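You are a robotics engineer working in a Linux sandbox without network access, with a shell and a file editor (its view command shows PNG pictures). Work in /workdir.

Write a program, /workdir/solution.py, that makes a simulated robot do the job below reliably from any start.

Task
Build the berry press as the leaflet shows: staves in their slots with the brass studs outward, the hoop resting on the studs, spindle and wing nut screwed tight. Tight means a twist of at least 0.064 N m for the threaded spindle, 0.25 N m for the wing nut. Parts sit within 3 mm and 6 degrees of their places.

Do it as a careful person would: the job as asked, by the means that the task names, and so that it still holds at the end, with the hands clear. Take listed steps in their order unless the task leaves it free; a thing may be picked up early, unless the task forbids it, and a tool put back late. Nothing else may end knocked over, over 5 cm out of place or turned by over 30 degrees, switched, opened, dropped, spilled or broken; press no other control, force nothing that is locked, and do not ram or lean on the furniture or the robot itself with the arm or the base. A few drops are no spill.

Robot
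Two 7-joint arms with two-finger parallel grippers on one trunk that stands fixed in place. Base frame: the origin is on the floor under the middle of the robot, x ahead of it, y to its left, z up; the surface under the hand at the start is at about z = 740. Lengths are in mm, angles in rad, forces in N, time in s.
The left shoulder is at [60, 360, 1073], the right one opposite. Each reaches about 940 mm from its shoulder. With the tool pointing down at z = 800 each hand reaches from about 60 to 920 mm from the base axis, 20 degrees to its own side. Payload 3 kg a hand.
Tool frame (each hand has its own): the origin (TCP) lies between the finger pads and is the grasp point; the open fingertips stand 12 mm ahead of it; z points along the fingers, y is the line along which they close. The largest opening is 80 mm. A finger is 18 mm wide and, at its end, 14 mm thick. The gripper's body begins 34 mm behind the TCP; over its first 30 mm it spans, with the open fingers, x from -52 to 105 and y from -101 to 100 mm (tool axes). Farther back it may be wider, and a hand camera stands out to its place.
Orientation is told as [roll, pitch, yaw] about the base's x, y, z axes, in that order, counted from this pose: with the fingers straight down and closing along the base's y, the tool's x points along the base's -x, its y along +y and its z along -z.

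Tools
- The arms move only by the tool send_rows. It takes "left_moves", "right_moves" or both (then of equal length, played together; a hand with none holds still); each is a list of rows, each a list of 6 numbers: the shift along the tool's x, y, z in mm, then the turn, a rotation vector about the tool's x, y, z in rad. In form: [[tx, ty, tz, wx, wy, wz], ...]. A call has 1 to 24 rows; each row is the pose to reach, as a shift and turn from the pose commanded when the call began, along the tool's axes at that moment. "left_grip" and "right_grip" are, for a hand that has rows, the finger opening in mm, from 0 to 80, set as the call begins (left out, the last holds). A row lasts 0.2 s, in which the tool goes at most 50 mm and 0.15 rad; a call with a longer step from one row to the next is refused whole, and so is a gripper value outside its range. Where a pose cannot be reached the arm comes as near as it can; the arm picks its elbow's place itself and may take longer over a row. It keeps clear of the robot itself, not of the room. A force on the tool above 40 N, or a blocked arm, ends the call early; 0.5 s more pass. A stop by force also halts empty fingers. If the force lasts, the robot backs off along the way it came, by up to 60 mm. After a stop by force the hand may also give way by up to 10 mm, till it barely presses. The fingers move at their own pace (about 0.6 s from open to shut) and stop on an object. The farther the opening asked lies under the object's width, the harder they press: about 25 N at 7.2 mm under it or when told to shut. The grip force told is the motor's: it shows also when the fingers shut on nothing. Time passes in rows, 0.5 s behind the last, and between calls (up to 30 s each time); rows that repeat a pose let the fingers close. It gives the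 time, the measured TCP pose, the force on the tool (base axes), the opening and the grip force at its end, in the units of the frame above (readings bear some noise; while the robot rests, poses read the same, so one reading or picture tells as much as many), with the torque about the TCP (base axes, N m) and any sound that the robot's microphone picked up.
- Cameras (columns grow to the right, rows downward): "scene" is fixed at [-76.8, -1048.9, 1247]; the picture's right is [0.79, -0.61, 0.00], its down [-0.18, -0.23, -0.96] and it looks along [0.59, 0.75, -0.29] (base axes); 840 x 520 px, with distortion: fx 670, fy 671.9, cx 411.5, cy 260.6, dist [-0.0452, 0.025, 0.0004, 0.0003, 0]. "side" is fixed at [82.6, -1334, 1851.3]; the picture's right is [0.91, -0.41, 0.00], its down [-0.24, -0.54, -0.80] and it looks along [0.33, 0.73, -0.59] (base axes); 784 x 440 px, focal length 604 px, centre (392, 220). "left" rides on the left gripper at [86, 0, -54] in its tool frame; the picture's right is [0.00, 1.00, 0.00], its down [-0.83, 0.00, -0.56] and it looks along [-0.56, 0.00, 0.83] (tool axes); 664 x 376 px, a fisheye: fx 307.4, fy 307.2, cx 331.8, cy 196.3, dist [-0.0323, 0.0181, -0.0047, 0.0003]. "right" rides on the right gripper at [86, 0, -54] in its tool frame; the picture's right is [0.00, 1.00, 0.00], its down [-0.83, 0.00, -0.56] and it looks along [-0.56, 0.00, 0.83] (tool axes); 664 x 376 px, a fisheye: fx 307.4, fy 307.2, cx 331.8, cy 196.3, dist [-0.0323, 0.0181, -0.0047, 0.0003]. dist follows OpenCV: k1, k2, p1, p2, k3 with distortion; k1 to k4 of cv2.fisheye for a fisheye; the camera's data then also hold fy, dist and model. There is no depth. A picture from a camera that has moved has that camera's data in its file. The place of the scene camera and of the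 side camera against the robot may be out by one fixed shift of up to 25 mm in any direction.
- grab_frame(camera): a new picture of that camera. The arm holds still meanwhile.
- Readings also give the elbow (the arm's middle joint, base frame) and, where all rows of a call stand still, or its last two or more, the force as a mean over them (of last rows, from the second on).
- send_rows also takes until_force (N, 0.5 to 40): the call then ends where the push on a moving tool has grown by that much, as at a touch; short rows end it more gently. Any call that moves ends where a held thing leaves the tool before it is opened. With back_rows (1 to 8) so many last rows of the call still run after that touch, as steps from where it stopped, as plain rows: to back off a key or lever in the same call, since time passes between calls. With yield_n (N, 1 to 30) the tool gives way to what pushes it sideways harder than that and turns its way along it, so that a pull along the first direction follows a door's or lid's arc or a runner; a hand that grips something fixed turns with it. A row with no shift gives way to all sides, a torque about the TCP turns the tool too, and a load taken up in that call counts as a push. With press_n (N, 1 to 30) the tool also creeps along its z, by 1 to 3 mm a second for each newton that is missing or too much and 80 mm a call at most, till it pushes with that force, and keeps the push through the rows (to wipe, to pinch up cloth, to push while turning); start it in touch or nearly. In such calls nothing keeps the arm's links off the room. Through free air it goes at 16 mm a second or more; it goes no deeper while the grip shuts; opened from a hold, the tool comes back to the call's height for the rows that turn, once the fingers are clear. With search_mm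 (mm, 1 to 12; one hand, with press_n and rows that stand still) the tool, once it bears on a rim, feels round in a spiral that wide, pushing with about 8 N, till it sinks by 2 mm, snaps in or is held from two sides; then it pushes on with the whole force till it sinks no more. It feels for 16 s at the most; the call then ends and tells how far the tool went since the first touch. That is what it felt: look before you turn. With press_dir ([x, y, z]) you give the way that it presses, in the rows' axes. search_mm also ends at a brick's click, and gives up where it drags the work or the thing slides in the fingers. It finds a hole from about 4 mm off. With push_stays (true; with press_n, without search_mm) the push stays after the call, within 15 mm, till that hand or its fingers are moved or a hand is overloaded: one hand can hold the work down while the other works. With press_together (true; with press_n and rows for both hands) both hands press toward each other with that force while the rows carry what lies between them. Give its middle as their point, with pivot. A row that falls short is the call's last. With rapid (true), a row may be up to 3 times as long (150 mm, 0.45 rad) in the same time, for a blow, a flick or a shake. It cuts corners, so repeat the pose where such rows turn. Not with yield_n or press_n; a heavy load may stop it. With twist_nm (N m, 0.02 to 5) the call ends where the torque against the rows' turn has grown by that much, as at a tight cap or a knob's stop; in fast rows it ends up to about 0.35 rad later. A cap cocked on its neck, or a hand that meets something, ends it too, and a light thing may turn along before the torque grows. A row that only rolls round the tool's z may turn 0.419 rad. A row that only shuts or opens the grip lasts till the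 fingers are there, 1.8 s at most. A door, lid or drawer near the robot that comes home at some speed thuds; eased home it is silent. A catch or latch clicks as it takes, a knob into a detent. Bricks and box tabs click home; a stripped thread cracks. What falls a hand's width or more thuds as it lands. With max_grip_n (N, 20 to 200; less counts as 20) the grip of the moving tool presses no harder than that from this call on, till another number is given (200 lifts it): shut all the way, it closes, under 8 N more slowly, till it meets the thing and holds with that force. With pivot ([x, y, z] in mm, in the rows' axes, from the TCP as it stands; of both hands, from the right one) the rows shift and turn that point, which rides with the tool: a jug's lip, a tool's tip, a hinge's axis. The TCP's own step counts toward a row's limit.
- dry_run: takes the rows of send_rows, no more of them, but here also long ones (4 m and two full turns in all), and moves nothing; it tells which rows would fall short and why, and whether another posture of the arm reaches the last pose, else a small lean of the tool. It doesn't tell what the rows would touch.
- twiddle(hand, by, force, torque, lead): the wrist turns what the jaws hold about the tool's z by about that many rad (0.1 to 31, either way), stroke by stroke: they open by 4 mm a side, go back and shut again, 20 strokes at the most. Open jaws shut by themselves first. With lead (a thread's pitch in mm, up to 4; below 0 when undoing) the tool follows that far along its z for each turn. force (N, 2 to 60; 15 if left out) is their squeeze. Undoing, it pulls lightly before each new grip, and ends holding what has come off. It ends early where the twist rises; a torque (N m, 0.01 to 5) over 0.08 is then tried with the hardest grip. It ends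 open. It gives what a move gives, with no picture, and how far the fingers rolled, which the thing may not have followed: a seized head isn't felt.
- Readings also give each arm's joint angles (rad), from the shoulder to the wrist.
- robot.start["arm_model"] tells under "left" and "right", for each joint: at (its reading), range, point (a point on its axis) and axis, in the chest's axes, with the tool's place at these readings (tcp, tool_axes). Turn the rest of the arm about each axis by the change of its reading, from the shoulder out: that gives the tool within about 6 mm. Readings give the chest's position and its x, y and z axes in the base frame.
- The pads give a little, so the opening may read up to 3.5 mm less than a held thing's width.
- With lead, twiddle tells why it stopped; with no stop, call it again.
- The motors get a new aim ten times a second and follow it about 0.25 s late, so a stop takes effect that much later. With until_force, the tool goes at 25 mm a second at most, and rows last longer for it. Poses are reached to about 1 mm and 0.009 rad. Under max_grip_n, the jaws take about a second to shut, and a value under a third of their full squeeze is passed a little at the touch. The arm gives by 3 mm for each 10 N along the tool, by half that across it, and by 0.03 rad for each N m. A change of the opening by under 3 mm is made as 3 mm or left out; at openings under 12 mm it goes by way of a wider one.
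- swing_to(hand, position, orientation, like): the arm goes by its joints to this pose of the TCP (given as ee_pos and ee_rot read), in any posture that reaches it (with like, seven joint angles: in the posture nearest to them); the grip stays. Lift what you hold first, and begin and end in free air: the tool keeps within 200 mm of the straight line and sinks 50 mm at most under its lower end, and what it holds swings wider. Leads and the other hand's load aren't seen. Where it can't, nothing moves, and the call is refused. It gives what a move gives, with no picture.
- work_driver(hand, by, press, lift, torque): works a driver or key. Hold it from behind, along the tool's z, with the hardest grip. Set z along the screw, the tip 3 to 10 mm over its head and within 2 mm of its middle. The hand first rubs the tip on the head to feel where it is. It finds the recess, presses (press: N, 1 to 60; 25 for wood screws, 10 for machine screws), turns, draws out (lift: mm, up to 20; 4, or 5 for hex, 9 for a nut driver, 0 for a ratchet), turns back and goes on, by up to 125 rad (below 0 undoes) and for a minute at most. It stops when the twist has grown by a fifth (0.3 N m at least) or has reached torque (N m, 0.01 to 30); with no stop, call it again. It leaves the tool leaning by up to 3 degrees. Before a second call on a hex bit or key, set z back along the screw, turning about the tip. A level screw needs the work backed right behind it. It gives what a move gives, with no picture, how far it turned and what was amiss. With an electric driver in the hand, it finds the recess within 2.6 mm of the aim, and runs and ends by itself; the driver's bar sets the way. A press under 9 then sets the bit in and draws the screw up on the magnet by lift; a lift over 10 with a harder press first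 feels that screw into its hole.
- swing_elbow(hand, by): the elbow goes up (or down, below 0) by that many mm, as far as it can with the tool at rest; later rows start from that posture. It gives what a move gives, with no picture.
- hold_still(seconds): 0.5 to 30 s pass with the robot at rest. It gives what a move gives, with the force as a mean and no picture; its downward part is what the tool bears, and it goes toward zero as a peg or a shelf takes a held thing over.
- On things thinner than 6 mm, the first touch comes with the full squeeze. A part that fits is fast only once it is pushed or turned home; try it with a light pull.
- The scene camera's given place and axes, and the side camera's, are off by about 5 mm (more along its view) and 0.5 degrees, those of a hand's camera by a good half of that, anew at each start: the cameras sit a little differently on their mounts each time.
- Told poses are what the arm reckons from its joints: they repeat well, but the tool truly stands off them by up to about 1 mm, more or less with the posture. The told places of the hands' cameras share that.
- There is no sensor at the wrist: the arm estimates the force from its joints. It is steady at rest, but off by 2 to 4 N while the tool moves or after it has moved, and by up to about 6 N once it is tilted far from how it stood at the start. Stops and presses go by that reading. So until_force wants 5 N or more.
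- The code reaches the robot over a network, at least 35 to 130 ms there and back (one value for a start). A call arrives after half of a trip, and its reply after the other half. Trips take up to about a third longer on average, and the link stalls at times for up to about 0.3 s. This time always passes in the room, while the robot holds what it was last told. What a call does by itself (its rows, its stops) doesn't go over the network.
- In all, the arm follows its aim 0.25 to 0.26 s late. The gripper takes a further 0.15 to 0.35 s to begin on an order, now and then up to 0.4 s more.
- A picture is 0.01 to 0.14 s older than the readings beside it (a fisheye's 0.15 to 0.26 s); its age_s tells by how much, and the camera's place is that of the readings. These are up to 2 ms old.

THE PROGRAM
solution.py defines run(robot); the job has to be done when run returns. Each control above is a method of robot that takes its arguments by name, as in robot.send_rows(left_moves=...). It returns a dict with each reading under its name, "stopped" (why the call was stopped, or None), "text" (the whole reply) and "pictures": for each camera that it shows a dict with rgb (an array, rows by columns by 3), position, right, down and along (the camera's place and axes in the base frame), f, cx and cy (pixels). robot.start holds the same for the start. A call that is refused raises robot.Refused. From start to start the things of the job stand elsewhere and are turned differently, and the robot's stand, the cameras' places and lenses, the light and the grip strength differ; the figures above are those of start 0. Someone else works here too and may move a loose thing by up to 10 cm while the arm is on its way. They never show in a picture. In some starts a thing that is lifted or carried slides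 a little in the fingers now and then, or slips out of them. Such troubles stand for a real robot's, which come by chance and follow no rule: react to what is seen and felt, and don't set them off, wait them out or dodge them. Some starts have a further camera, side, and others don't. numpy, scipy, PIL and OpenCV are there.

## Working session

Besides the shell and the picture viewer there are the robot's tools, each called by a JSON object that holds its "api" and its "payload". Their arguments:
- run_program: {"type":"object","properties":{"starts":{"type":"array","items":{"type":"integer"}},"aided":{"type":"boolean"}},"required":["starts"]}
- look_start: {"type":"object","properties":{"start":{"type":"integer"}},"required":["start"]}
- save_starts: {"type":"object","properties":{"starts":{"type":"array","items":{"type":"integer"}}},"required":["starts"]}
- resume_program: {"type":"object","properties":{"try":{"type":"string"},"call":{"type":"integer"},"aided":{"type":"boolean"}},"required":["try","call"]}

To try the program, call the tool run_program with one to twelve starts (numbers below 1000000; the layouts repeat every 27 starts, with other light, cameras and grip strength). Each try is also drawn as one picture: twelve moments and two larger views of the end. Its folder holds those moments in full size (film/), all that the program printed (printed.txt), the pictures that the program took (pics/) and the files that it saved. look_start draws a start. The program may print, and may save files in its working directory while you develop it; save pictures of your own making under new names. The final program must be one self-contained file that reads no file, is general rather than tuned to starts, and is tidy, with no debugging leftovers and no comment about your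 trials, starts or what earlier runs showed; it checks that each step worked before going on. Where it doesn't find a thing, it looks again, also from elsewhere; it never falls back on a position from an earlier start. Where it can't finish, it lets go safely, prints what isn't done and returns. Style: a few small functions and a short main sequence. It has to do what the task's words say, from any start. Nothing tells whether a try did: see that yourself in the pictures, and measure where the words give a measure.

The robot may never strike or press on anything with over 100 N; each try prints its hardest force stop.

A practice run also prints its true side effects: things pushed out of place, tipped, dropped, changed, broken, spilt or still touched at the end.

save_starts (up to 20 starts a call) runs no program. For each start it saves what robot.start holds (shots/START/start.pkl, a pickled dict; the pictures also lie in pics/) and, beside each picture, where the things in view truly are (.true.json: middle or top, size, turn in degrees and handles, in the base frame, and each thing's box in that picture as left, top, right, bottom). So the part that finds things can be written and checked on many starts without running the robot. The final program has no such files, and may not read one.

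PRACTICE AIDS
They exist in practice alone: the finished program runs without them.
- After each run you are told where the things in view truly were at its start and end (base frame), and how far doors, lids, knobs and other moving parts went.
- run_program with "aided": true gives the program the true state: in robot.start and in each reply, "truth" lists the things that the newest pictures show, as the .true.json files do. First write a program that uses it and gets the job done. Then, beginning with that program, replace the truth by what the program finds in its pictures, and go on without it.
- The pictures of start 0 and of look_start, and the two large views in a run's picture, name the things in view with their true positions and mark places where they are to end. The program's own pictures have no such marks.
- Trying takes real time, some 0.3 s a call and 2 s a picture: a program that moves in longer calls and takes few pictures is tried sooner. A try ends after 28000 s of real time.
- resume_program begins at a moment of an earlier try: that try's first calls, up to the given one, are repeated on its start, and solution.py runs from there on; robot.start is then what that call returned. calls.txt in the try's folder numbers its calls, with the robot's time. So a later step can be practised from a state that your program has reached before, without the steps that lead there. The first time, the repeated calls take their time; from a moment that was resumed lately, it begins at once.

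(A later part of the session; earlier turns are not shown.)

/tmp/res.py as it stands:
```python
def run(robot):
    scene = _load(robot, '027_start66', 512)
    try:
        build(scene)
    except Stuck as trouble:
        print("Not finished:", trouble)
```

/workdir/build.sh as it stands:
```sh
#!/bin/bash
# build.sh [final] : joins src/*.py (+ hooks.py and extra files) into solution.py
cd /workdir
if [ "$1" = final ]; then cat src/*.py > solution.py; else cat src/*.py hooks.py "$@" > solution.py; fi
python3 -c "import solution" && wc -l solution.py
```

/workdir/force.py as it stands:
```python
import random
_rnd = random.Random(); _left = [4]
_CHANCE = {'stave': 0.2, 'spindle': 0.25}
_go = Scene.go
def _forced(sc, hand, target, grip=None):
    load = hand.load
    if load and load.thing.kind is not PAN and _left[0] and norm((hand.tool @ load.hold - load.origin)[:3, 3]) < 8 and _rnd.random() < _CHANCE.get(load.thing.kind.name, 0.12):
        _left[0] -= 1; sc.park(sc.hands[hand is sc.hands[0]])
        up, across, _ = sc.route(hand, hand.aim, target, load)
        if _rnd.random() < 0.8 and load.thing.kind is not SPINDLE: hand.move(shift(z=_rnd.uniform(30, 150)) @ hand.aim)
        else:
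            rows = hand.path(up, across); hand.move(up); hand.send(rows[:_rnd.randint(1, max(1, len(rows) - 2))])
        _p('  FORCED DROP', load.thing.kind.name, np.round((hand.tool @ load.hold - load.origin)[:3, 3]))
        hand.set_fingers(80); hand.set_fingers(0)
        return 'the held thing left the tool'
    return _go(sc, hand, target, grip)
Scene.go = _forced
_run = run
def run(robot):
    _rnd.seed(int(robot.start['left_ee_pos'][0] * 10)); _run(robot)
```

```bash
cd /workdir && cat src/e_scene.py src/f_plan.py
```

```text
# ---------------------------------------------------------------- where things are

LOOSE = (3, 3, 2, 0.08, 0.08, 0.1)
LEVEL = (2, 2, 0.7, 0, 0, 0.05)
SURVEY = (-100, -265), (70, -265), (-90, 265), (70, 265), (-130, -430), (100, -430), (-130, -60), (120, -90), (-110, 430), (100, 90)


class Stuck(Exception):
    pass


class Thing:
    """The place is None while it is not known; the misses are tool poses at which gripping it failed."""

    def __init__(self, kind, place=None):
        self.kind, self.place, self.misses = kind, place, []


def middle_of(kind, place):
    return moved(place, kind.shape.middle)


def wobbles(kind, place, tip=0.2):
    """A pose, and the same turned and tipped a little about the thing's middle."""
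    middle = middle_of(kind, place)
    tips = [STILL] + [about(middle, (tip * np.cos(a), tip * np.sin(a), 0)) for a in around(8) if tip]
    turns = (0, -0.06, 0.06, -0.12, 0.12) if len(kind.rests) > 1 else (0,)
    return [tipped @ about(middle, (0, 0, angle)) @ place for tipped in tips for angle in turns]


def leanings(place):
    """Poses of a stave that keeps its foot where it was, but leans."""
    return [place @ pose((0, 0, 4), (x, y, 0)) for x in np.arange(-1, 1.01, 0.08) for y in (-0.45, -0.22, 0, 0.22, 0.45)]


def convinces(kind, seen):
    """The coils of the spring show as stripes rather than as an outline."""
    return seen.agreement > 0.5 or kind is SPRING and seen.score > 0.36


def merit(seen):
    return seen.score * seen.agreement


def unrolled(kind, place):
    """A round thing that lies on its side, told with its y level."""
    if kind not in (SPRING, SPINDLE, SPACER) or abs(place[2, 2]) > 0.95:
        return place
    return place @ turn(z=np.arctan2(-place[2, 1], -place[2, 0]))


def way_round(views, kind, seen):
    """A stave's outline is much the same from either face and either end: tries which way round the pictures bear out."""
    if kind is not STAVE:
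        return seen
    fits = [refine(views, kind.shape, seen.place @ twin, LOOSE) for twin in spun(2, STILL, flip(100))]
    evidence = [(agreement - 0.35) * sum(len(view.visible(kind.shape, inv(view.camera) @ place)) for view in views) for agreement, place in fits]
    best = np.argmax(np.add(evidence, (3, 0, 0, 0)))
    return Sighting(seen.score, *fits[best]) if best else seen


def triangulate(views, view, kind, guess):
    """Of the poses that look much like the guess in one picture, those that suit all pictures best."""
    middle, along = middle_of(kind, guess), guess[:3, 2 if abs(guess[2, 2]) < 0.7 else 0]
    ray = unit(middle - view.camera[:3, 3])
    across = unit(np.cross(ray, along))
    shifts = np.array(list(itertools.product(range(-99, 31, 3), range(-24, 25, 8), (-1.5, 0, 1.5)))) @ [ray, np.cross(across, ray), across]
    tilts, rolls = {STAVE.name: (8, 5), SPINDLE.name: (7, 0), SPRING.name: (0, 0)}.get(kind.name, (4, 2))
    found = []
    for tilt, twist, roll in itertools.product(range(-tilts, tilts + 1), (-1, 0, 1), range(-rolls, rolls + 1)):
        place = about(middle, 0.05 * twist * ray) @ about(middle, 0.14 * tilt * across) @ about(middle, 0.29 * roll * along) @ guess
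        scores = sum(view.rate(kind.shape, place, shifts) for view in views)
        found.append((scores.max(), pose(shifts[scores.argmax()]) @ place))
    return [place for _, place in sorted(found, key=lambda pair: -pair[0])[:3]]


class Scene:
    def __init__(self, robot):
        self.hands = Hand(robot, "left"), Hand(robot, "right")
        self.bench, self.pan = None, Thing(PAN)
        self.things, self.fitted = [self.pan], []

    def add(self, kind, place=None):
        self.things.append(Thing(kind, place))
        return self.things[-1]

    def besides(self, *left_out):
        return [(thing.kind.shape, thing.place) for thing in self.things if thing not in left_out and thing.place is not None]

    def around(self, thing):
        return [(BENCH, self.bench), *self.besides(thing)]

    def floors(self, points, margin=0):
        """The height of the table or the bench under points, which are given in the bench's axes."""
        return np.max([z * (BENCH.distance(points * (1, 1, 0) + (0, 0, z - 4)) < -margin) for z in (19.3, 10)], 0)

    def grounded(self, view, kind, place):
        """Slides a guess along the line of sight till it rests on what lies under it."""
        ray = middle_of(kind, place) - view.camera[:3, 3]
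        for _ in range(2):
            points = moved(inv(self.bench) @ place, kind.shape.points[::3])
            place = pose(ray * (self.floors(points, 3) - points[:, 2]).max() / min(ray[2], -1)) @ place
        return place

    def flat(self, kind, place):
        """The nearest pose in which a thing rests flat on the table or the bench."""
        up = place[:3, :3] @ max((rest[2, :3] for rest in kind.rests), key=lambda up: up @ place[2, :3])
        axis = np.cross(up, [0, 0, 1])
        place = about(middle_of(kind, place), unit(axis) * np.arctan2(norm(axis), up[2])) @ place
        points = moved(inv(self.bench) @ place, kind.shape.points)
        return shift(z=np.percentile(self.floors(points), 70) - points[:, 2].min()) @ place

    def locate(self, view, kind, guess, reach):
        """Finds a loose thing near a guess: flat on its support, unless it is known to lie higher or clearly shows tipped."""
        flat, places = self.flat(kind, guess), wobbles(kind, guess)
        if differ(guess, flat, 20, 0.5):
            return view.settle(kind.shape, [guess], 5, LOOSE)
        level = view.settle(kind.shape, wobbles(kind, flat, 0), reach, LEVEL)
        if kind is SPRING:
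            return level
        tipped = view.settle(kind.shape, [guess] + [self.grounded(view, kind, place) for place in places], reach, LOOSE)
        return tipped if tipped.agreement > level.agreement + 0.08 else level

    def declutter(self, view):
        """Takes the edges of all that is known out of a picture's edginess."""
        view.behind(self.besides())
        for shape, place in [(shape, view.scan(shape, [place], reach)[0][1])
                             for (shape, place), reach in zip([(TABLE_FRONT, self.bench), *self.around(None)], [16] + [5] * 30)]:
            view.discount(shape, place)
        return view

    def search(self, view, thing):
        """Seeks a thing wherever the picture shows edges of its colour that nothing known accounts for."""
        kind = thing.kind
        view.behind([], [(OFF_TABLE, self.bench), *self.besides(thing)])
        strange = view.edginess.max(0) * (view.depth == view.field.max()) * cv2.dilate(view.likeness(kind.shape.colour), np.ones((5, 5)))
        likely = cv2.dilate(cv2.blur(strange, (25, 25)), np.ones((60, 60))) * (view.field > 0)
        spots = [self.bench @ shift(x, y, 10) for x in range(TABLE_EDGE + 10, 200, 64) for y in range(-512, 513, 64)]
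        spots = [(view.at(likely, spot[:3, 3]), spot) for spot in spots if norm((spot - view.camera)[:3, 3]) < 480]
        spots = [spot for chance, spot in sorted(spots, key=lambda pair: -pair[0])[:2000 // len(kind.rests)] if chance > 0.1]
        guesses = view.scan(kind.shape, [spot @ rest for spot in spots for rest in kind.rests], 32)[:5]
        found = [self.locate(view, kind, self.grounded(view, kind, guess), 7) for _, guess in guesses]
        return max(found, key=merit, default=Sighting(0, 0, None))

    def note(self, thing, place):
        for fitted in self.fitted if thing is self.pan else ():
            fitted.place = place @ inv(thing.place) @ fitted.place
        thing.place = unrolled(thing.kind, place)

    def follow(self, view, thing):
        """Corrects a thing's pose from a picture. Tells whether it still is about where it was."""
        kind = thing.kind
        view.behind(self.around(thing))
        if kind in (PAN, SPINDLE, STAVE):
            seen = view.settle(kind.shape, [thing.place], *((12, LEVEL) if thing.place[2, 2] > 0.998 else (5, LOOSE)))
        else:
            seen = self.locate(view, kind, thing.place, 12)
        if convinces(kind, seen):
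            self.note(thing, way_round([view], kind, seen).place)
        return convinces(kind, seen)

    def sees_pan(self, view):
        return len(view.behind(self.around(self.pan)).visible(PAN.shape, inv(view.camera) @ self.pan.place)) > 115

    def route(self, hand, start, target, load):
        """Poses that lead up, across and down, over everything on the way."""
        points = np.vstack([gripper(80).points, moved(load.hold, load.thing.kind.shape.points)]) if load else gripper(80).points
        way = [start] + hand.path(start, target)
        hang = max(-(points @ row[2, :3]).min() for row in way)
        tops = [moved(place, shape.points)[:, 2].max() for shape, place in self.besides(load and load.thing)
                if min(norm((row - place)[:2, 3]) for row in way) < 190]
        height = max(tops + [self.bench[2, 3] + 90]) + 15 + hang
        return [at_height(tool, max(height, tool[2, 3])) for tool in (start, target)] + [target]

    def park(self, hand):
        if norm((hand.aim - hand.home)[:3, 3]) > 20:
            hand.move(*self.route(hand, hand.aim, hand.home, hand.load))

    def go(self, hand, target, grip=None):
        """Takes a hand to a pose, after the other one has made room. Tells why that was cut short, if it was."""
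        self.park(self.hands[hand is self.hands[0]])
        if not differ(hand.aim, target, 20, 0.15):
            return hand.move(target, grip=grip)
        up, *onward = self.route(hand, hand.aim, target, hand.load)
        return hand.move(up) or hand.move(*onward, grip=grip)

    def look_at(self, point, height=255):
        """Takes a picture of a point of the table with the hand that has it easier."""
        hand = min(self.hands, key=lambda hand: norm(point - hand.shoulder))
        way = (point - hand.shoulder)[:2]
        x, y = hand.shoulder[:2] + unit(way) * np.clip(norm(way) - 50, 400, 740)
        self.go(hand, shift(x, y, self.bench[2, 3] + height) @ turn(z=np.arctan2(way[1], way[0])) @ DOWN, grip=80)
        return hand.look()

    def nearby(self, views, thing, place):
        """Guesses for a thing that has shifted or tipped a little from a pose."""
        kind = thing.kind
        places = leanings(place) if kind is STAVE else wobbles(kind, place, 0.2 * (kind is not SPRING))
        return [place] + [guess for view in views for _, guess in view.behind(self.around(thing)).scan(kind.shape, places, 16)[:2]]

    def fallen(self, views, thing, place):
        """Guesses for a thing that has fallen over near a pose, maybe onto something."""
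        kind, (x, y, _) = thing.kind, middle_of(thing.kind, place)
        spots = [shift(x + dx, y + dy, self.bench[2, 3] + 22) for dx in (-60, 0, 60) for dy in (-60, 0, 60)]
        found = [(*view.behind([]).scan(kind.shape, [spot @ rest for rest in kind.rests], 30)[0], view) for view in views for spot in spots]
        views = [view.behind(self.around(thing)) for view in views]
        return [place for _, guess, view in sorted(found, key=lambda entry: -entry[0])[:6] for place in triangulate(views, view, kind, guess)]

    def confirm(self, thing, place):
        """Looks at a place from three sides. Tells whether the thing is there or near by, and if so notes its pose."""
        kind, middle, thing.place = thing.kind, middle_of(thing.kind, place), None
        height = np.clip(2 * (middle[2] - self.bench[2, 3]) + 100, 215, 300)
        views = [self.declutter(self.look_at(middle + (0, side, 0), height)) for side in (0, 70, -70)]
        score, agreement = {STAVE.name: (0.33, 0.62), SPINDLE.name: (0.28, 0.55), SPRING.name: (0.35, 0.3)}.get(kind.name, (0.45, 0.5))
        for guessing in self.nearby, self.fallen:
            fits = [refine(views, kind.shape, guess, LEVEL if kind is SPRING else (4, 4, 4, 0.1, 0.1, 0.1)) for guess in guessing(views, thing, place)]
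            found = [Sighting(np.mean([view.rate(kind.shape, at, np.zeros((1, 3))) for view in views]), share, at) for share, at in fits]
            seen = way_round(views, kind, max(found, key=merit))
            if seen.score > score and seen.agreement > agreement:
                self.note(thing, seen.place)
                return True
        return False

    def find(self, things):
        """Looks at one part of the table after another till all the things are found."""
        doubts = []
        for x, y in SURVEY:
            missing = [thing for thing in things if thing.place is None]
            view = missing and self.declutter(self.look_at(moved(self.bench, np.array([x, y, 0]))))
            for thing in missing:
                score, agreement, place = self.search(view, thing)
                if score > 0.52 and agreement > 0.53 and thing.kind not in (STAVE, SPINDLE):
                    self.note(thing, place)
                elif score > 0.36 and agreement > 0.4 and all(other is not thing or differ(place, doubt, 30, PI) for other, doubt in doubts):
                    doubts.append((thing, place))
                    self.confirm(thing, place)
        for thing in things:
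            if thing.place is None:
                raise Stuck(f"the {thing.kind.name} is nowhere to be seen")

    def find_again(self, thing, *places):
        """For a thing that does not show where it should: tries the likely places. Failing that, it has no place for now."""
        if thing is self.pan:
            return self.find_pan(thing.place[:3, 3])
        any(self.confirm(thing, place) for place in places)

    def measure_mount(self, hand):
        """Finds how a camera sits on its hand from where it sees the finger pads."""
        view = hand.look()
        shape = pads(hand.opening)
        guess = view.scan(shape, [view.tool @ shift(z=z) for z in range(-16, 17)], 16, axes=view.tool)[0][1]
        agreement, place = refine([view], shape, guess, (3, 3, 3, 0.005, 0.005, 0.005), view.camera)
        if agreement < 0.6:
            raise Stuck(f"the {hand.side} camera does not show the fingers")
        hand.mount = inv(place) @ view.camera
        view.camera = view.tool @ hand.mount
        return view

    def find_bench(self, hand):
        """Finds the two boards, and measures their colour as this hand's camera shows it."""
        for x, y in ((600, 280), (660, 150), (600, 400)):
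            hand.move(at_height(hand.home, hand.aim[2, 3]), pose(hand.shoulder * (1, 0, 1) + (x, hand.sign * (360 - y), -50)) @ DOWN)
            view = hand.look().behind([])
            guesses = [shift(x, y, 740) @ turn(z=angle) for x in (680, 780) for y in range(-200, 201, 100)
                       for angle in np.arange(-0.15, 0.16, 0.03)]
            guess = view.scan(BENCH, guesses, 50)[0][1]
            agreement, place = refine([view], BENCH, guess, (5, 5, 3, 0, 0, 0.03), windows=(8, 5, 3, 2, 1.5))
            if agreement > 0.5:
                self.bench = place
                shades = view.at(view.light, moved(place, BENCH.core))[view.at(view.depth, moved(place, BENCH.core)) > 1000]
                hand.tint = np.median(shades / shades[:, 1:2], 0)
                return
        raise Stuck("the boards are nowhere to be seen")

    def find_pan(self, point):
        """Finds the pan: first its middle, then its slots, then which way the spout points."""
        spout = SPOUT.at[:3, 3] + np.outer(range(6, 26), SPOUT.at[:3, 2])
        for offset in ((-60, 0, 0), (-60, 90, 0), (-60, -90, 0), (-170, 0, 0)):
            view = self.look_at(point + offset)
            if self.fitted and self.follow(view, self.pan):
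                return
            guesses = [self.bench @ shift(x, y) for x in range(-170, 200, 60) for y in range(-180, 181, 60)]
            middle = view.behind(self.besides(self.pan, *self.fitted)).scan(PAN.shape, guesses, 30)[0][1]
            score, _, place = view.settle(PAN.shape, [middle @ twist for twist in spun(12, span=PI / 5)], 4, LEVEL)
            grey = lambda place: view.at(view.likeness(GREY), moved(place, spout)).mean()
            unturned = lambda place: place[:3, 0] @ self.pan.place[:3, 0] if self.fitted else 0
            place = max((place @ twist for twist in spun(10)),
                        key=lambda place: grey(place) - max(grey(place @ shift(y=side)) for side in (14, -14)) + unturned(place))
            contents = [(thing.kind.shape, place @ inv(self.pan.place) @ thing.place) for thing in self.fitted]
            agreement, place = refine([view.behind(self.besides(self.pan, *self.fitted) + contents)], PAN.shape, place, LEVEL)
            if agreement > 0.6 and score > (0.3 if self.fitted else 0.5):
                return self.note(self.pan, place)
        raise Stuck("the pan is nowhere to be seen")

    def calibrate(self, hand, own_pads):
        """Sets a camera's mount exactly: seen from three sides, the pan has to come out in one place."""
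        views = []
        for yaw in (0.3, -0.9, -2.1):
            self.go(hand, pose(self.pan.place[:3, 3] + (0, 0, 190)) @ turn(z=hand.sign * yaw) @ shift(-45) @ DOWN, grip=80)
            views.append(hand.look())
            if not self.follow(views[-1], self.pan):
                return False
        camera = lambda x: inv(hand.mount @ pose(x[:3], x[3:6]))
        pan = lambda x: self.pan.place @ pose(x[6:9], x[9:])
        x, _ = fit([(own_pads, pads(80), camera)] + [(view, PAN.shape, lambda x, view=view: camera(x) @ inv(view.tool) @ pan(x)) for view in views],
                   (2, 2, 2, 0.005, 0.005, 0.005, 2, 2, 2, 0, 0, 0.02))
        hand.mount, self.pan.place = inv(camera(x)), pan(x)
        return True


# ---------------------------------------------------------------- choosing grips

Plan = collections.namedtuple("Plan", "cost hand thing grip goal")
PLAY = 14
HOVER = shift(z=-50)


def floor_gap(scene, tool, opening):
    points = moved(inv(scene.bench) @ tool, gripper(opening).points)
    return min(BENCH.distance(points).min(), TABLE_AND_LEAFLET.distance(points).min())


def room(scene, hand, tool, opening, thing):
    """How far gripper and wrist stay from everything but that thing."""
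    near = [(shape, place) for shape, place in scene.besides(thing) if norm((place - tool)[:3, 3]) < 380]
    wrist = hand.posture(tool)[0]
    wrist_gaps = [shape.distance(moved(inv(place), wrist)) - 68 for shape, place in near + [(TABLE_AND_LEAFLET, scene.bench)]]
    return min(gap(gripper(opening), tool, near), *wrist_gaps)


def crowding(scene, hand, tool, opening, thing):
    """What it costs to have the hand there: zero if it is well clear, infinite if it would bump into something."""
    floor = floor_gap(scene, tool, opening)
    free = room(scene, hand, tool, opening, thing) if floor > -4 else 0
    return np.inf if free < 0.8 else 4 * max(0, 1 - free / 14) ** 2 + 0.5 * max(0, 1 - floor) ** 2


def dragging(scene, hand, grip, goal):
    """What it costs to slide the pan to a goal; it runs straight only if it trails behind the hand."""
    start, pan = scene.pan.place @ grip.tool, scene.pan.place
    aside = norm(unit((start - pan)[:2, 3]) - unit((goal - pan)[:2, 3]))
    return 5 * aside + max(crowding(scene, hand, tool, grip.width + PLAY, scene.pan) for tool in hand.path(start, goal @ grip.tool, 25))


def best_plan(scene, things, goals):
    """The cheapest way to take one of the things to one of the goals, or None."""
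    options = []
    for hand, thing in itertools.product(scene.hands, things):
        for number, grip in enumerate(thing.kind.grips):
            tool = thing.place @ grip.tool
            cost = grip.cost + hand.strain(tool) + norm((hand.aim - tool)[:3, :3]) / 8 + 5 * sum(not differ(tool, miss, 8, 0.2) for miss in thing.misses)
            if cost < np.inf:
                options += [(cost + hand.strain(goal @ grip.tool), hand, thing, number, goal) for goal in goals]

    @functools.cache
    def taking(hand, thing, number):
        grip = thing.kind.grips[number]
        tool = thing.place @ grip.tool
        cost = crowding(scene, hand, tool, grip.width + PLAY, thing)
        return cost if cost == np.inf else cost + crowding(scene, hand, tool @ HOVER, grip.width + PLAY, thing)

    best = Plan(np.inf, *[None] * 4)
    for cost, hand, thing, number, goal in sorted(options, key=lambda option: option[0]):
        grip = thing.kind.grips[number]
        if cost >= best.cost:
            break
        if cost + taking(hand, thing, number) < best.cost:
            corners = scene.route(hand, thing.place @ grip.tool, goal @ grip.tool, Load(thing, inv(grip.tool), grip.width, None))[:2]
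            cost += taking(hand, thing, number) + sum(hand.strain(corner) for corner in corners) / 4
            if cost < best.cost:
                cost += dragging(scene, hand, grip, goal) if thing is scene.pan else crowding(scene, hand, goal @ grip.tool, grip.width + PLAY, thing)
                best = min(best, Plan(cost, hand, thing, grip, goal), key=lambda plan: plan.cost)
    return best if best.hand else None


def stands_free(scene, thing, place):
    """Whether a thing would stand there wholly on one surface, and clear of everything else."""
    points = moved(inv(scene.bench) @ place, thing.kind.shape.points)
    floor = points[:, 2].min()
    under = BENCH.distance(points * (1, 1, 0) + (0, 0, 5))
    even = under.max() < -3 if floor > 5 else under.min() > 8
    return (even and floor < 15 and BENCH.distance(points + (0, 0, 9)).min() > 8
            and gap(thing.kind.shape, place, scene.besides(thing)) > 20)


def stopovers(scene, thing, goals):
    """Poses at some free spot that a hand can take a thing to, and from which one can take it on to a goal, or else stand it up."""
    kind, middle = thing.kind, middle_of(thing.kind, thing.place)
    if not best_plan(scene, [thing], [about(middle, (0, 0, angle)) @ shift(z=150) @ thing.place for angle in around(4)]):
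        return []
    spots = [scene.bench @ shift(x, y) for x in range(-140, 121, 40) for y in range(-480, 481, 40)]
    reach = lambda spot: min(norm((spot[:3, 3] - hand.shoulder)[:2]) for hand in scene.hands)
    spots = sorted(spots, key=lambda spot: norm((spot[:3, 3] - middle)[:2]) + 2 * max(0, reach(spot) - 640))
    free = lambda spot, attitude: [stand for twist in spun(12) if stands_free(scene, thing, stand := scene.flat(kind, spot @ twist @ attitude))]
    for (attitude, onward), spot in itertools.product([(STILL, goals), *itertools.product([pose(-middle) @ thing.place], (goals, None))], spots):
        if best_plan(scene, [thing], stands := free(spot, attitude)):
            stands = [stand for stand in stands if best_plan(scene, [Thing(kind, stand)], onward or free(spot, STILL))]
            if best_plan(scene, [thing], stands):
                return stands
    return []


def work_place(scene):
    """Where the pan is best within reach of both hands and can be drawn to without touching anything; None if that gains little."""
    start, others = scene.pan.place, scene.besides(scene.pan)

    def stretch(spot):
        left, right = [norm((spot[:3, 3] - hand.shoulder)[:2]) for hand in scene.hands]
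        return max(left + 50, right) + abs(moved(inv(scene.bench), spot[:3, 3])[1]) / 4

    spots = [scene.bench @ shift(x, y) for x in range(TABLE_EDGE + 85, 100, 12) for y in range(-36, 37, 12)]
    for spot in sorted([spot for spot in spots if stretch(spot) < stretch(start) - 30], key=stretch):
        way = (spot - start)[:3, 3] * (1, 1, 0)
        if all(gap(PAN.shape, pose(way * share) @ start, others) > margin for share, margin in ((1, 18), (0.8, 12), (0.6, 10), (0.4, 6), (0.2, 3))):
            return pose(way) @ start
```

```bash
cd /workdir && cat hooks.py sm.py res.sh && ls runs | tail -20
```

```text
# ---- development hooks
import pickle as _pk, time as _time
np.set_printoptions(precision=2, suppress=True, linewidth=200)
_n = [0]; _calls = [0]; _T = [0]; _S = [None]; _TR = [None]
def _p(*a): print(f'[{_calls[0]} {_T[0]:.0f}s]', *a, flush=True)
def _r(T): return None if T is None else np.round(as_row(T) * [1, 1, 1, 57.3, 57.3, 57.3], 1)
_init = View.__init__
def _vinit(self, picture, tool, opening, mount, tint):
    _init(self, picture, tool, opening, mount, tint); _n[0] += 1; self.n = _n[0]; sc = _S[0]
    _pk.dump(dict(picture={k: (cv2.imencode('.png', v)[1] if k == 'rgb' else v) for k, v in picture.items()}, tool=tool, opening=opening, mount=mount, tint=tint,
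                  truth=_TR[0], bench=sc.bench, things=[(t.kind.name, t.place, t in sc.fitted) for t in sc.things]), open('view%03d.pkl' % _n[0], 'wb'))
View.__init__ = _vinit
_settle = View.settle
def _vsettle(self, shape, guesses, reach, *a, **k):
    s = _settle(self, shape, guesses, reach, *a, **k)
    if reach != 7: _pk.dump((self.n, [n for n, kd in _KINDS.items() if kd.shape is shape][0], s.place, s.agreement, reach), open('fits.pkl', 'ab')); _last.append('%.2f' % s.agreement)
    return s
_last = []
def _ags():
    out = '/'.join(_last); _last.clear(); return out
View.settle = _vsettle
def _wrap(owner, name, show):
    old = owner[name] if isinstance(owner, dict) else getattr(owner, name)
    def new(*a, **k):
        out = old(*a, **k); text = show(out, *a, **k)
        if text and not _quiet[0]: _p(text)
        return out
    owner.__setitem__(name, new) if isinstance(owner, dict) else setattr(owner, name, new)
_wrap(Scene, 'search', lambda s, sc, v, t: s.score > .33 and f'  search v{v.n} {t.kind.name} {s.score:.2f} {s.agreement:.2f} {_r(s.place)}')
_wrap(Scene, 'confirm', lambda o, sc, t, p: f'  CONFIRM v{_n[0] - 2} {t.kind.name} {o} {_wr[0].score:.2f} {_wr[0].agreement:.2f} {np.round(middle_of(t.kind, _wr[0].place))} axis {_wr[0].place[:3, 2]} from {np.round(middle_of(t.kind, p))}')
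_wr = [None]
_wrap(globals(), 'way_round', lambda s, *a: _wr.__setitem__(0, s))
_wrap(globals(), 'way_round', lambda s, vs, kind, old: s is not old and f'  OTHER WAY ROUND v{vs[0].n} {old.agreement:.2f}>{s.agreement:.2f}')
_wrap(Scene, 'measure_mount', lambda v, sc, h: f'mount {h.side} {_r(h.mount)}')
_wrap(Scene, 'calibrate', lambda o, sc, h, v: f'calibrated {h.side} {_r(inv(v.camera) @ v.tool @ h.mount)} pan {_r(sc.pan.place)}')
_wrap(Scene, 'find_bench', lambda o, sc, h: f'bench {_r(sc.bench)} tint {h.tint}')
_wrap(Scene, 'find_pan', lambda o, sc, *a: f'pan {_r(sc.pan.place)}')
_wrap(Hand, 'steer', lambda o, h, t, p: f'  steer miss {moved(t, p) - moved(h.tool, p)} rot {_r(inv(t) @ h.tool)[3:]}')
_wrap(globals(), 'best_plan', lambda p, sc, things, *a, **k: things and f'plan {things[0].kind.name} ' + (f'{p.hand.side} cost {p.cost:.1f} at {np.round(p.thing.place[:3, 3])} lean {norm(swing_and_yaw(p.thing.place @ p.grip.tool)[0]):.2f}>{norm(swing_and_yaw(p.goal @ p.grip.tool)[0]):.2f} wound {p.hand.posture(p.thing.place @ p.grip.tool)[2]:.1f}>{p.hand.posture(p.goal @ p.grip.tool)[2]:.1f}' if p else 'NONE'))
_wrap(globals(), 'take', lambda o, *a, **k: o and f'  took, opening {o.hand.opening} off {_r(o.hand.load.hold @ o.grip.tool)}')
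_wrap(globals(), 'lowest', lambda o, *a, **k: f'  lowest {o:.1f} of {a[-1]:.1f}')
_wrap(globals(), 'lower', lambda o, sc, h, goal, seat: f'  lowered {o} height {(h.tool @ h.load.hold @ shift(*h.load.thing.kind.shape.middle) - sc.pan.place @ seat.place @ shift(*h.load.thing.kind.shape.middle))[2, 3]:.1f}')
_wrap(globals(), 'set_down', lambda o, sc, h, place: f'  SET DOWN {_r(place)}')
_stopovers = stopovers
_quiet = [0]
def stopovers(*a):
    _quiet[0] = 1; t = _time.process_time(); out = _stopovers(*a); _quiet[0] = 0; _p(f'  STOPOVERS {len(out)} {_r(out[0]) if out else None} cpu {_time.process_time() - t:.0f}'); return out
class _Robot:
    def __init__(s, robot): s.robot, s.start, s.Refused = robot, robot.start, robot.Refused
    def __getattr__(s, name):
        def call(**k):
            out = getattr(s.robot, name)(**k); _calls[0] += 1; _T[0] = out.get('t', _T[0]); _TR[0] = out.get('truth', _TR[0])
            extra = {a: b for a, b in out.items() if a not in ('text', 'pictures', 'stopped', 't', 'truth', 'taken', 'stops so far') and not a.startswith(('left_', 'right_', 'chest')) and 'joints allow' not in a and not a.startswith('stopped in')}
            if name != 'dry_run' and (out.get('stopped') or extra or name == 'twiddle'):
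                side = 'left' if 'left_moves' in k or k.get('hand') == 'left' else 'right'
                why = (out.get('stopped') or '').split(': ', 1)[-1].split(';')[0].replace('the force on the tool', 'F').replace('changed by as much as was asked', 'touch')[:70]
                _p('  !', name[:4], side[0], why, out.get(side + '_ee_pos'), out.get(side + '_force'), out.get(side + '_width'), str(extra)[:200] if extra else '', out['stopped'][:250] if '40' in str(out.get('stopped'))[:120] and 'until_force' not in k else '')
            return out
        return call
_sinit = Scene.__init__
def _scinit(self, robot): _sinit(self, _Robot(robot)); _S[0] = self
Scene.__init__ = _scinit
_KINDS = {k.name: k for k in (PAN, SPINDLE, STRAINER, SPRING, STAVE, HOOP, PLATE, SPACER, WASHER, NUT)}
def _save(sc):
    _pk.dump(dict(hands=[{k: v for k, v in vars(h).items() if k not in ('robot', 'load')} for h in sc.hands], bench=sc.bench, t=_T[0],
                  things=[(t.kind.name, t.place) for t in sc.things], fitted=[sc.things.index(t) for t in sc.fitted]), open('state%03d.pkl' % _calls[0], 'wb'))
def _load(robot, run, call):
    d = _pk.load(open('/workdir/runs/%s/state%03d.pkl' % (run, call), 'rb')); _calls[0] = call; _n[0] = 100
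    sc = Scene.__new__(Scene); _S[0] = sc; sc.hands = Hand.__new__(Hand), Hand.__new__(Hand); r = _Robot(robot)
    for h, v in zip(sc.hands, d['hands']): vars(h).update(v, robot=r, load=None)
    rep = r.hold_still(seconds=0.5); [h.read(rep) for h in sc.hands]
    sc.bench = d['bench']; sc.things = [Thing(_KINDS[n], p) for n, p in d['things']]; sc.pan = sc.things[0]; sc.fitted = [sc.things[i] for i in d['fitted']]
    return sc
_fit_part = fit_part
def fit_part(scene, things, *a, **k):
    _save(scene); _p('=== %s' % things[0].kind.name); out = _fit_part(scene, things, *a, **k); _save(scene); return out
_follow = Scene.follow
def _sfollow(sc, v, t):
    old = t.place; _last.clear(); ok = _follow(sc, v, t); d = _r(inv(old) @ t.place)
    if t.kind is not PAN or not ok or norm(d) > 1.2: _p(f'  follow v{v.n} {t.kind.name} {ok} {_ags()} {np.round(t.place[:3, 3], 1)} tilt {np.degrees(np.arccos(min(1, t.place[2, 2]))):.0f} d {d}')
    return ok
Scene.follow = _sfollow
_check_hold = check_hold
def check_hold(sc, h):
    _last.clear(); hold = h.load.hold; v = _check_hold(sc, h); new = h.load.hold; _p(f'  hold v{v.n} {_ags()} d {np.round((new - hold)[:3, 3], 1)} {_r(new @ inv(hold))[3:]}'); return v
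_wrap(globals(), 'inspect', lambda o, sc, h, t, seat: f'  INSPECT v{_n[0]} {o} {_ags()}')
def _p(*a):
    with open('log.txt', 'a') as f: print(f'[{_calls[0]} {_T[0]:.0f}s]', *a, *([f'(cpu {_time.process_time():.0f} wall {_time.time() - _t0:.0f})'] if str(a[0]).startswith('===') else []), file=f)
_wrap(globals(), 'half_turns', lambda o, h, g: f'  NUT tight {o} z {h.tool[2, 3]:.1f}')
_wrap(globals(), 'release', lambda o, *a: None if o else '  LOST')
_t0 = _time.time()
# sm.py run : short account of each try of a batch
import sys,glob,re,os
for d in sorted(glob.glob('/workdir/runs/%s*'%sys.argv[1])):
    L=open(d+'/log.txt').read().split('\n') if os.path.exists(d+'/log.txt') else []; s=int(d.split('start')[-1])
    print('##',os.path.basename(d),'layout',s%27,'parts',sum('===' in l for l in L),[l[:110] for l in open(d+'/printed.txt').read().split('\n') if l and not l.startswith('truly')][-2:])
    part=''; n=0
    for l in L:
        if '===' in l: part=l.split('=== ')[1].split(' (')[0]
        bad=re.search(r'LOST|CONFIRM|ROUND|FORCED|SET DOWN|STOPOVERS|False|NONE|left the tool|thud|crack|reach|blocked',l) or ('  ! ' in l and not re.search('twid|touch|torque grew',l))
        m=re.search(r'hold v\d+ \S* d \[(.*?)\] \[(.*?)\]',l)
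        if m and (max(abs(float(x)) for x in m[1].split())>2.5 or max(abs(float(x)) for x in m[2].split())>3): bad=len(sys.argv)>2
        if bad:
            n+=1
            if n<9: print('   ',part[:8],l[:150])
#!/bin/bash
# res.sh run call : builds a solution that resumes from that saved state
cd /workdir
cat > /tmp/res.py <<F
def run(robot):
    scene = _load(robot, '$1', $2)
    try:
        build(scene)
    except Stuck as trouble:
        print("Not finished:", trouble)
F
./build.sh /tmp/res.py $3
035_start137
035_start141
035_start142
035_start143
035_start144
035_start146
035_start148
035_start151
035_start154
035_start155
035_start161
036_start200
037_start201
037_start203
037_start204
037_start205
037_start207
037_start209
037_start211
037_start213
```

```bash
cd /workdir && ./build.sh force.py && tail -5 solution.py
```

```text
1447 solution.py
    return _go(sc, hand, target, grip)
Scene.go = _forced
_run = run
def run(robot):
    _rnd.seed(int(robot.start['left_ee_pos'][0] * 10)); _run(robot)
```

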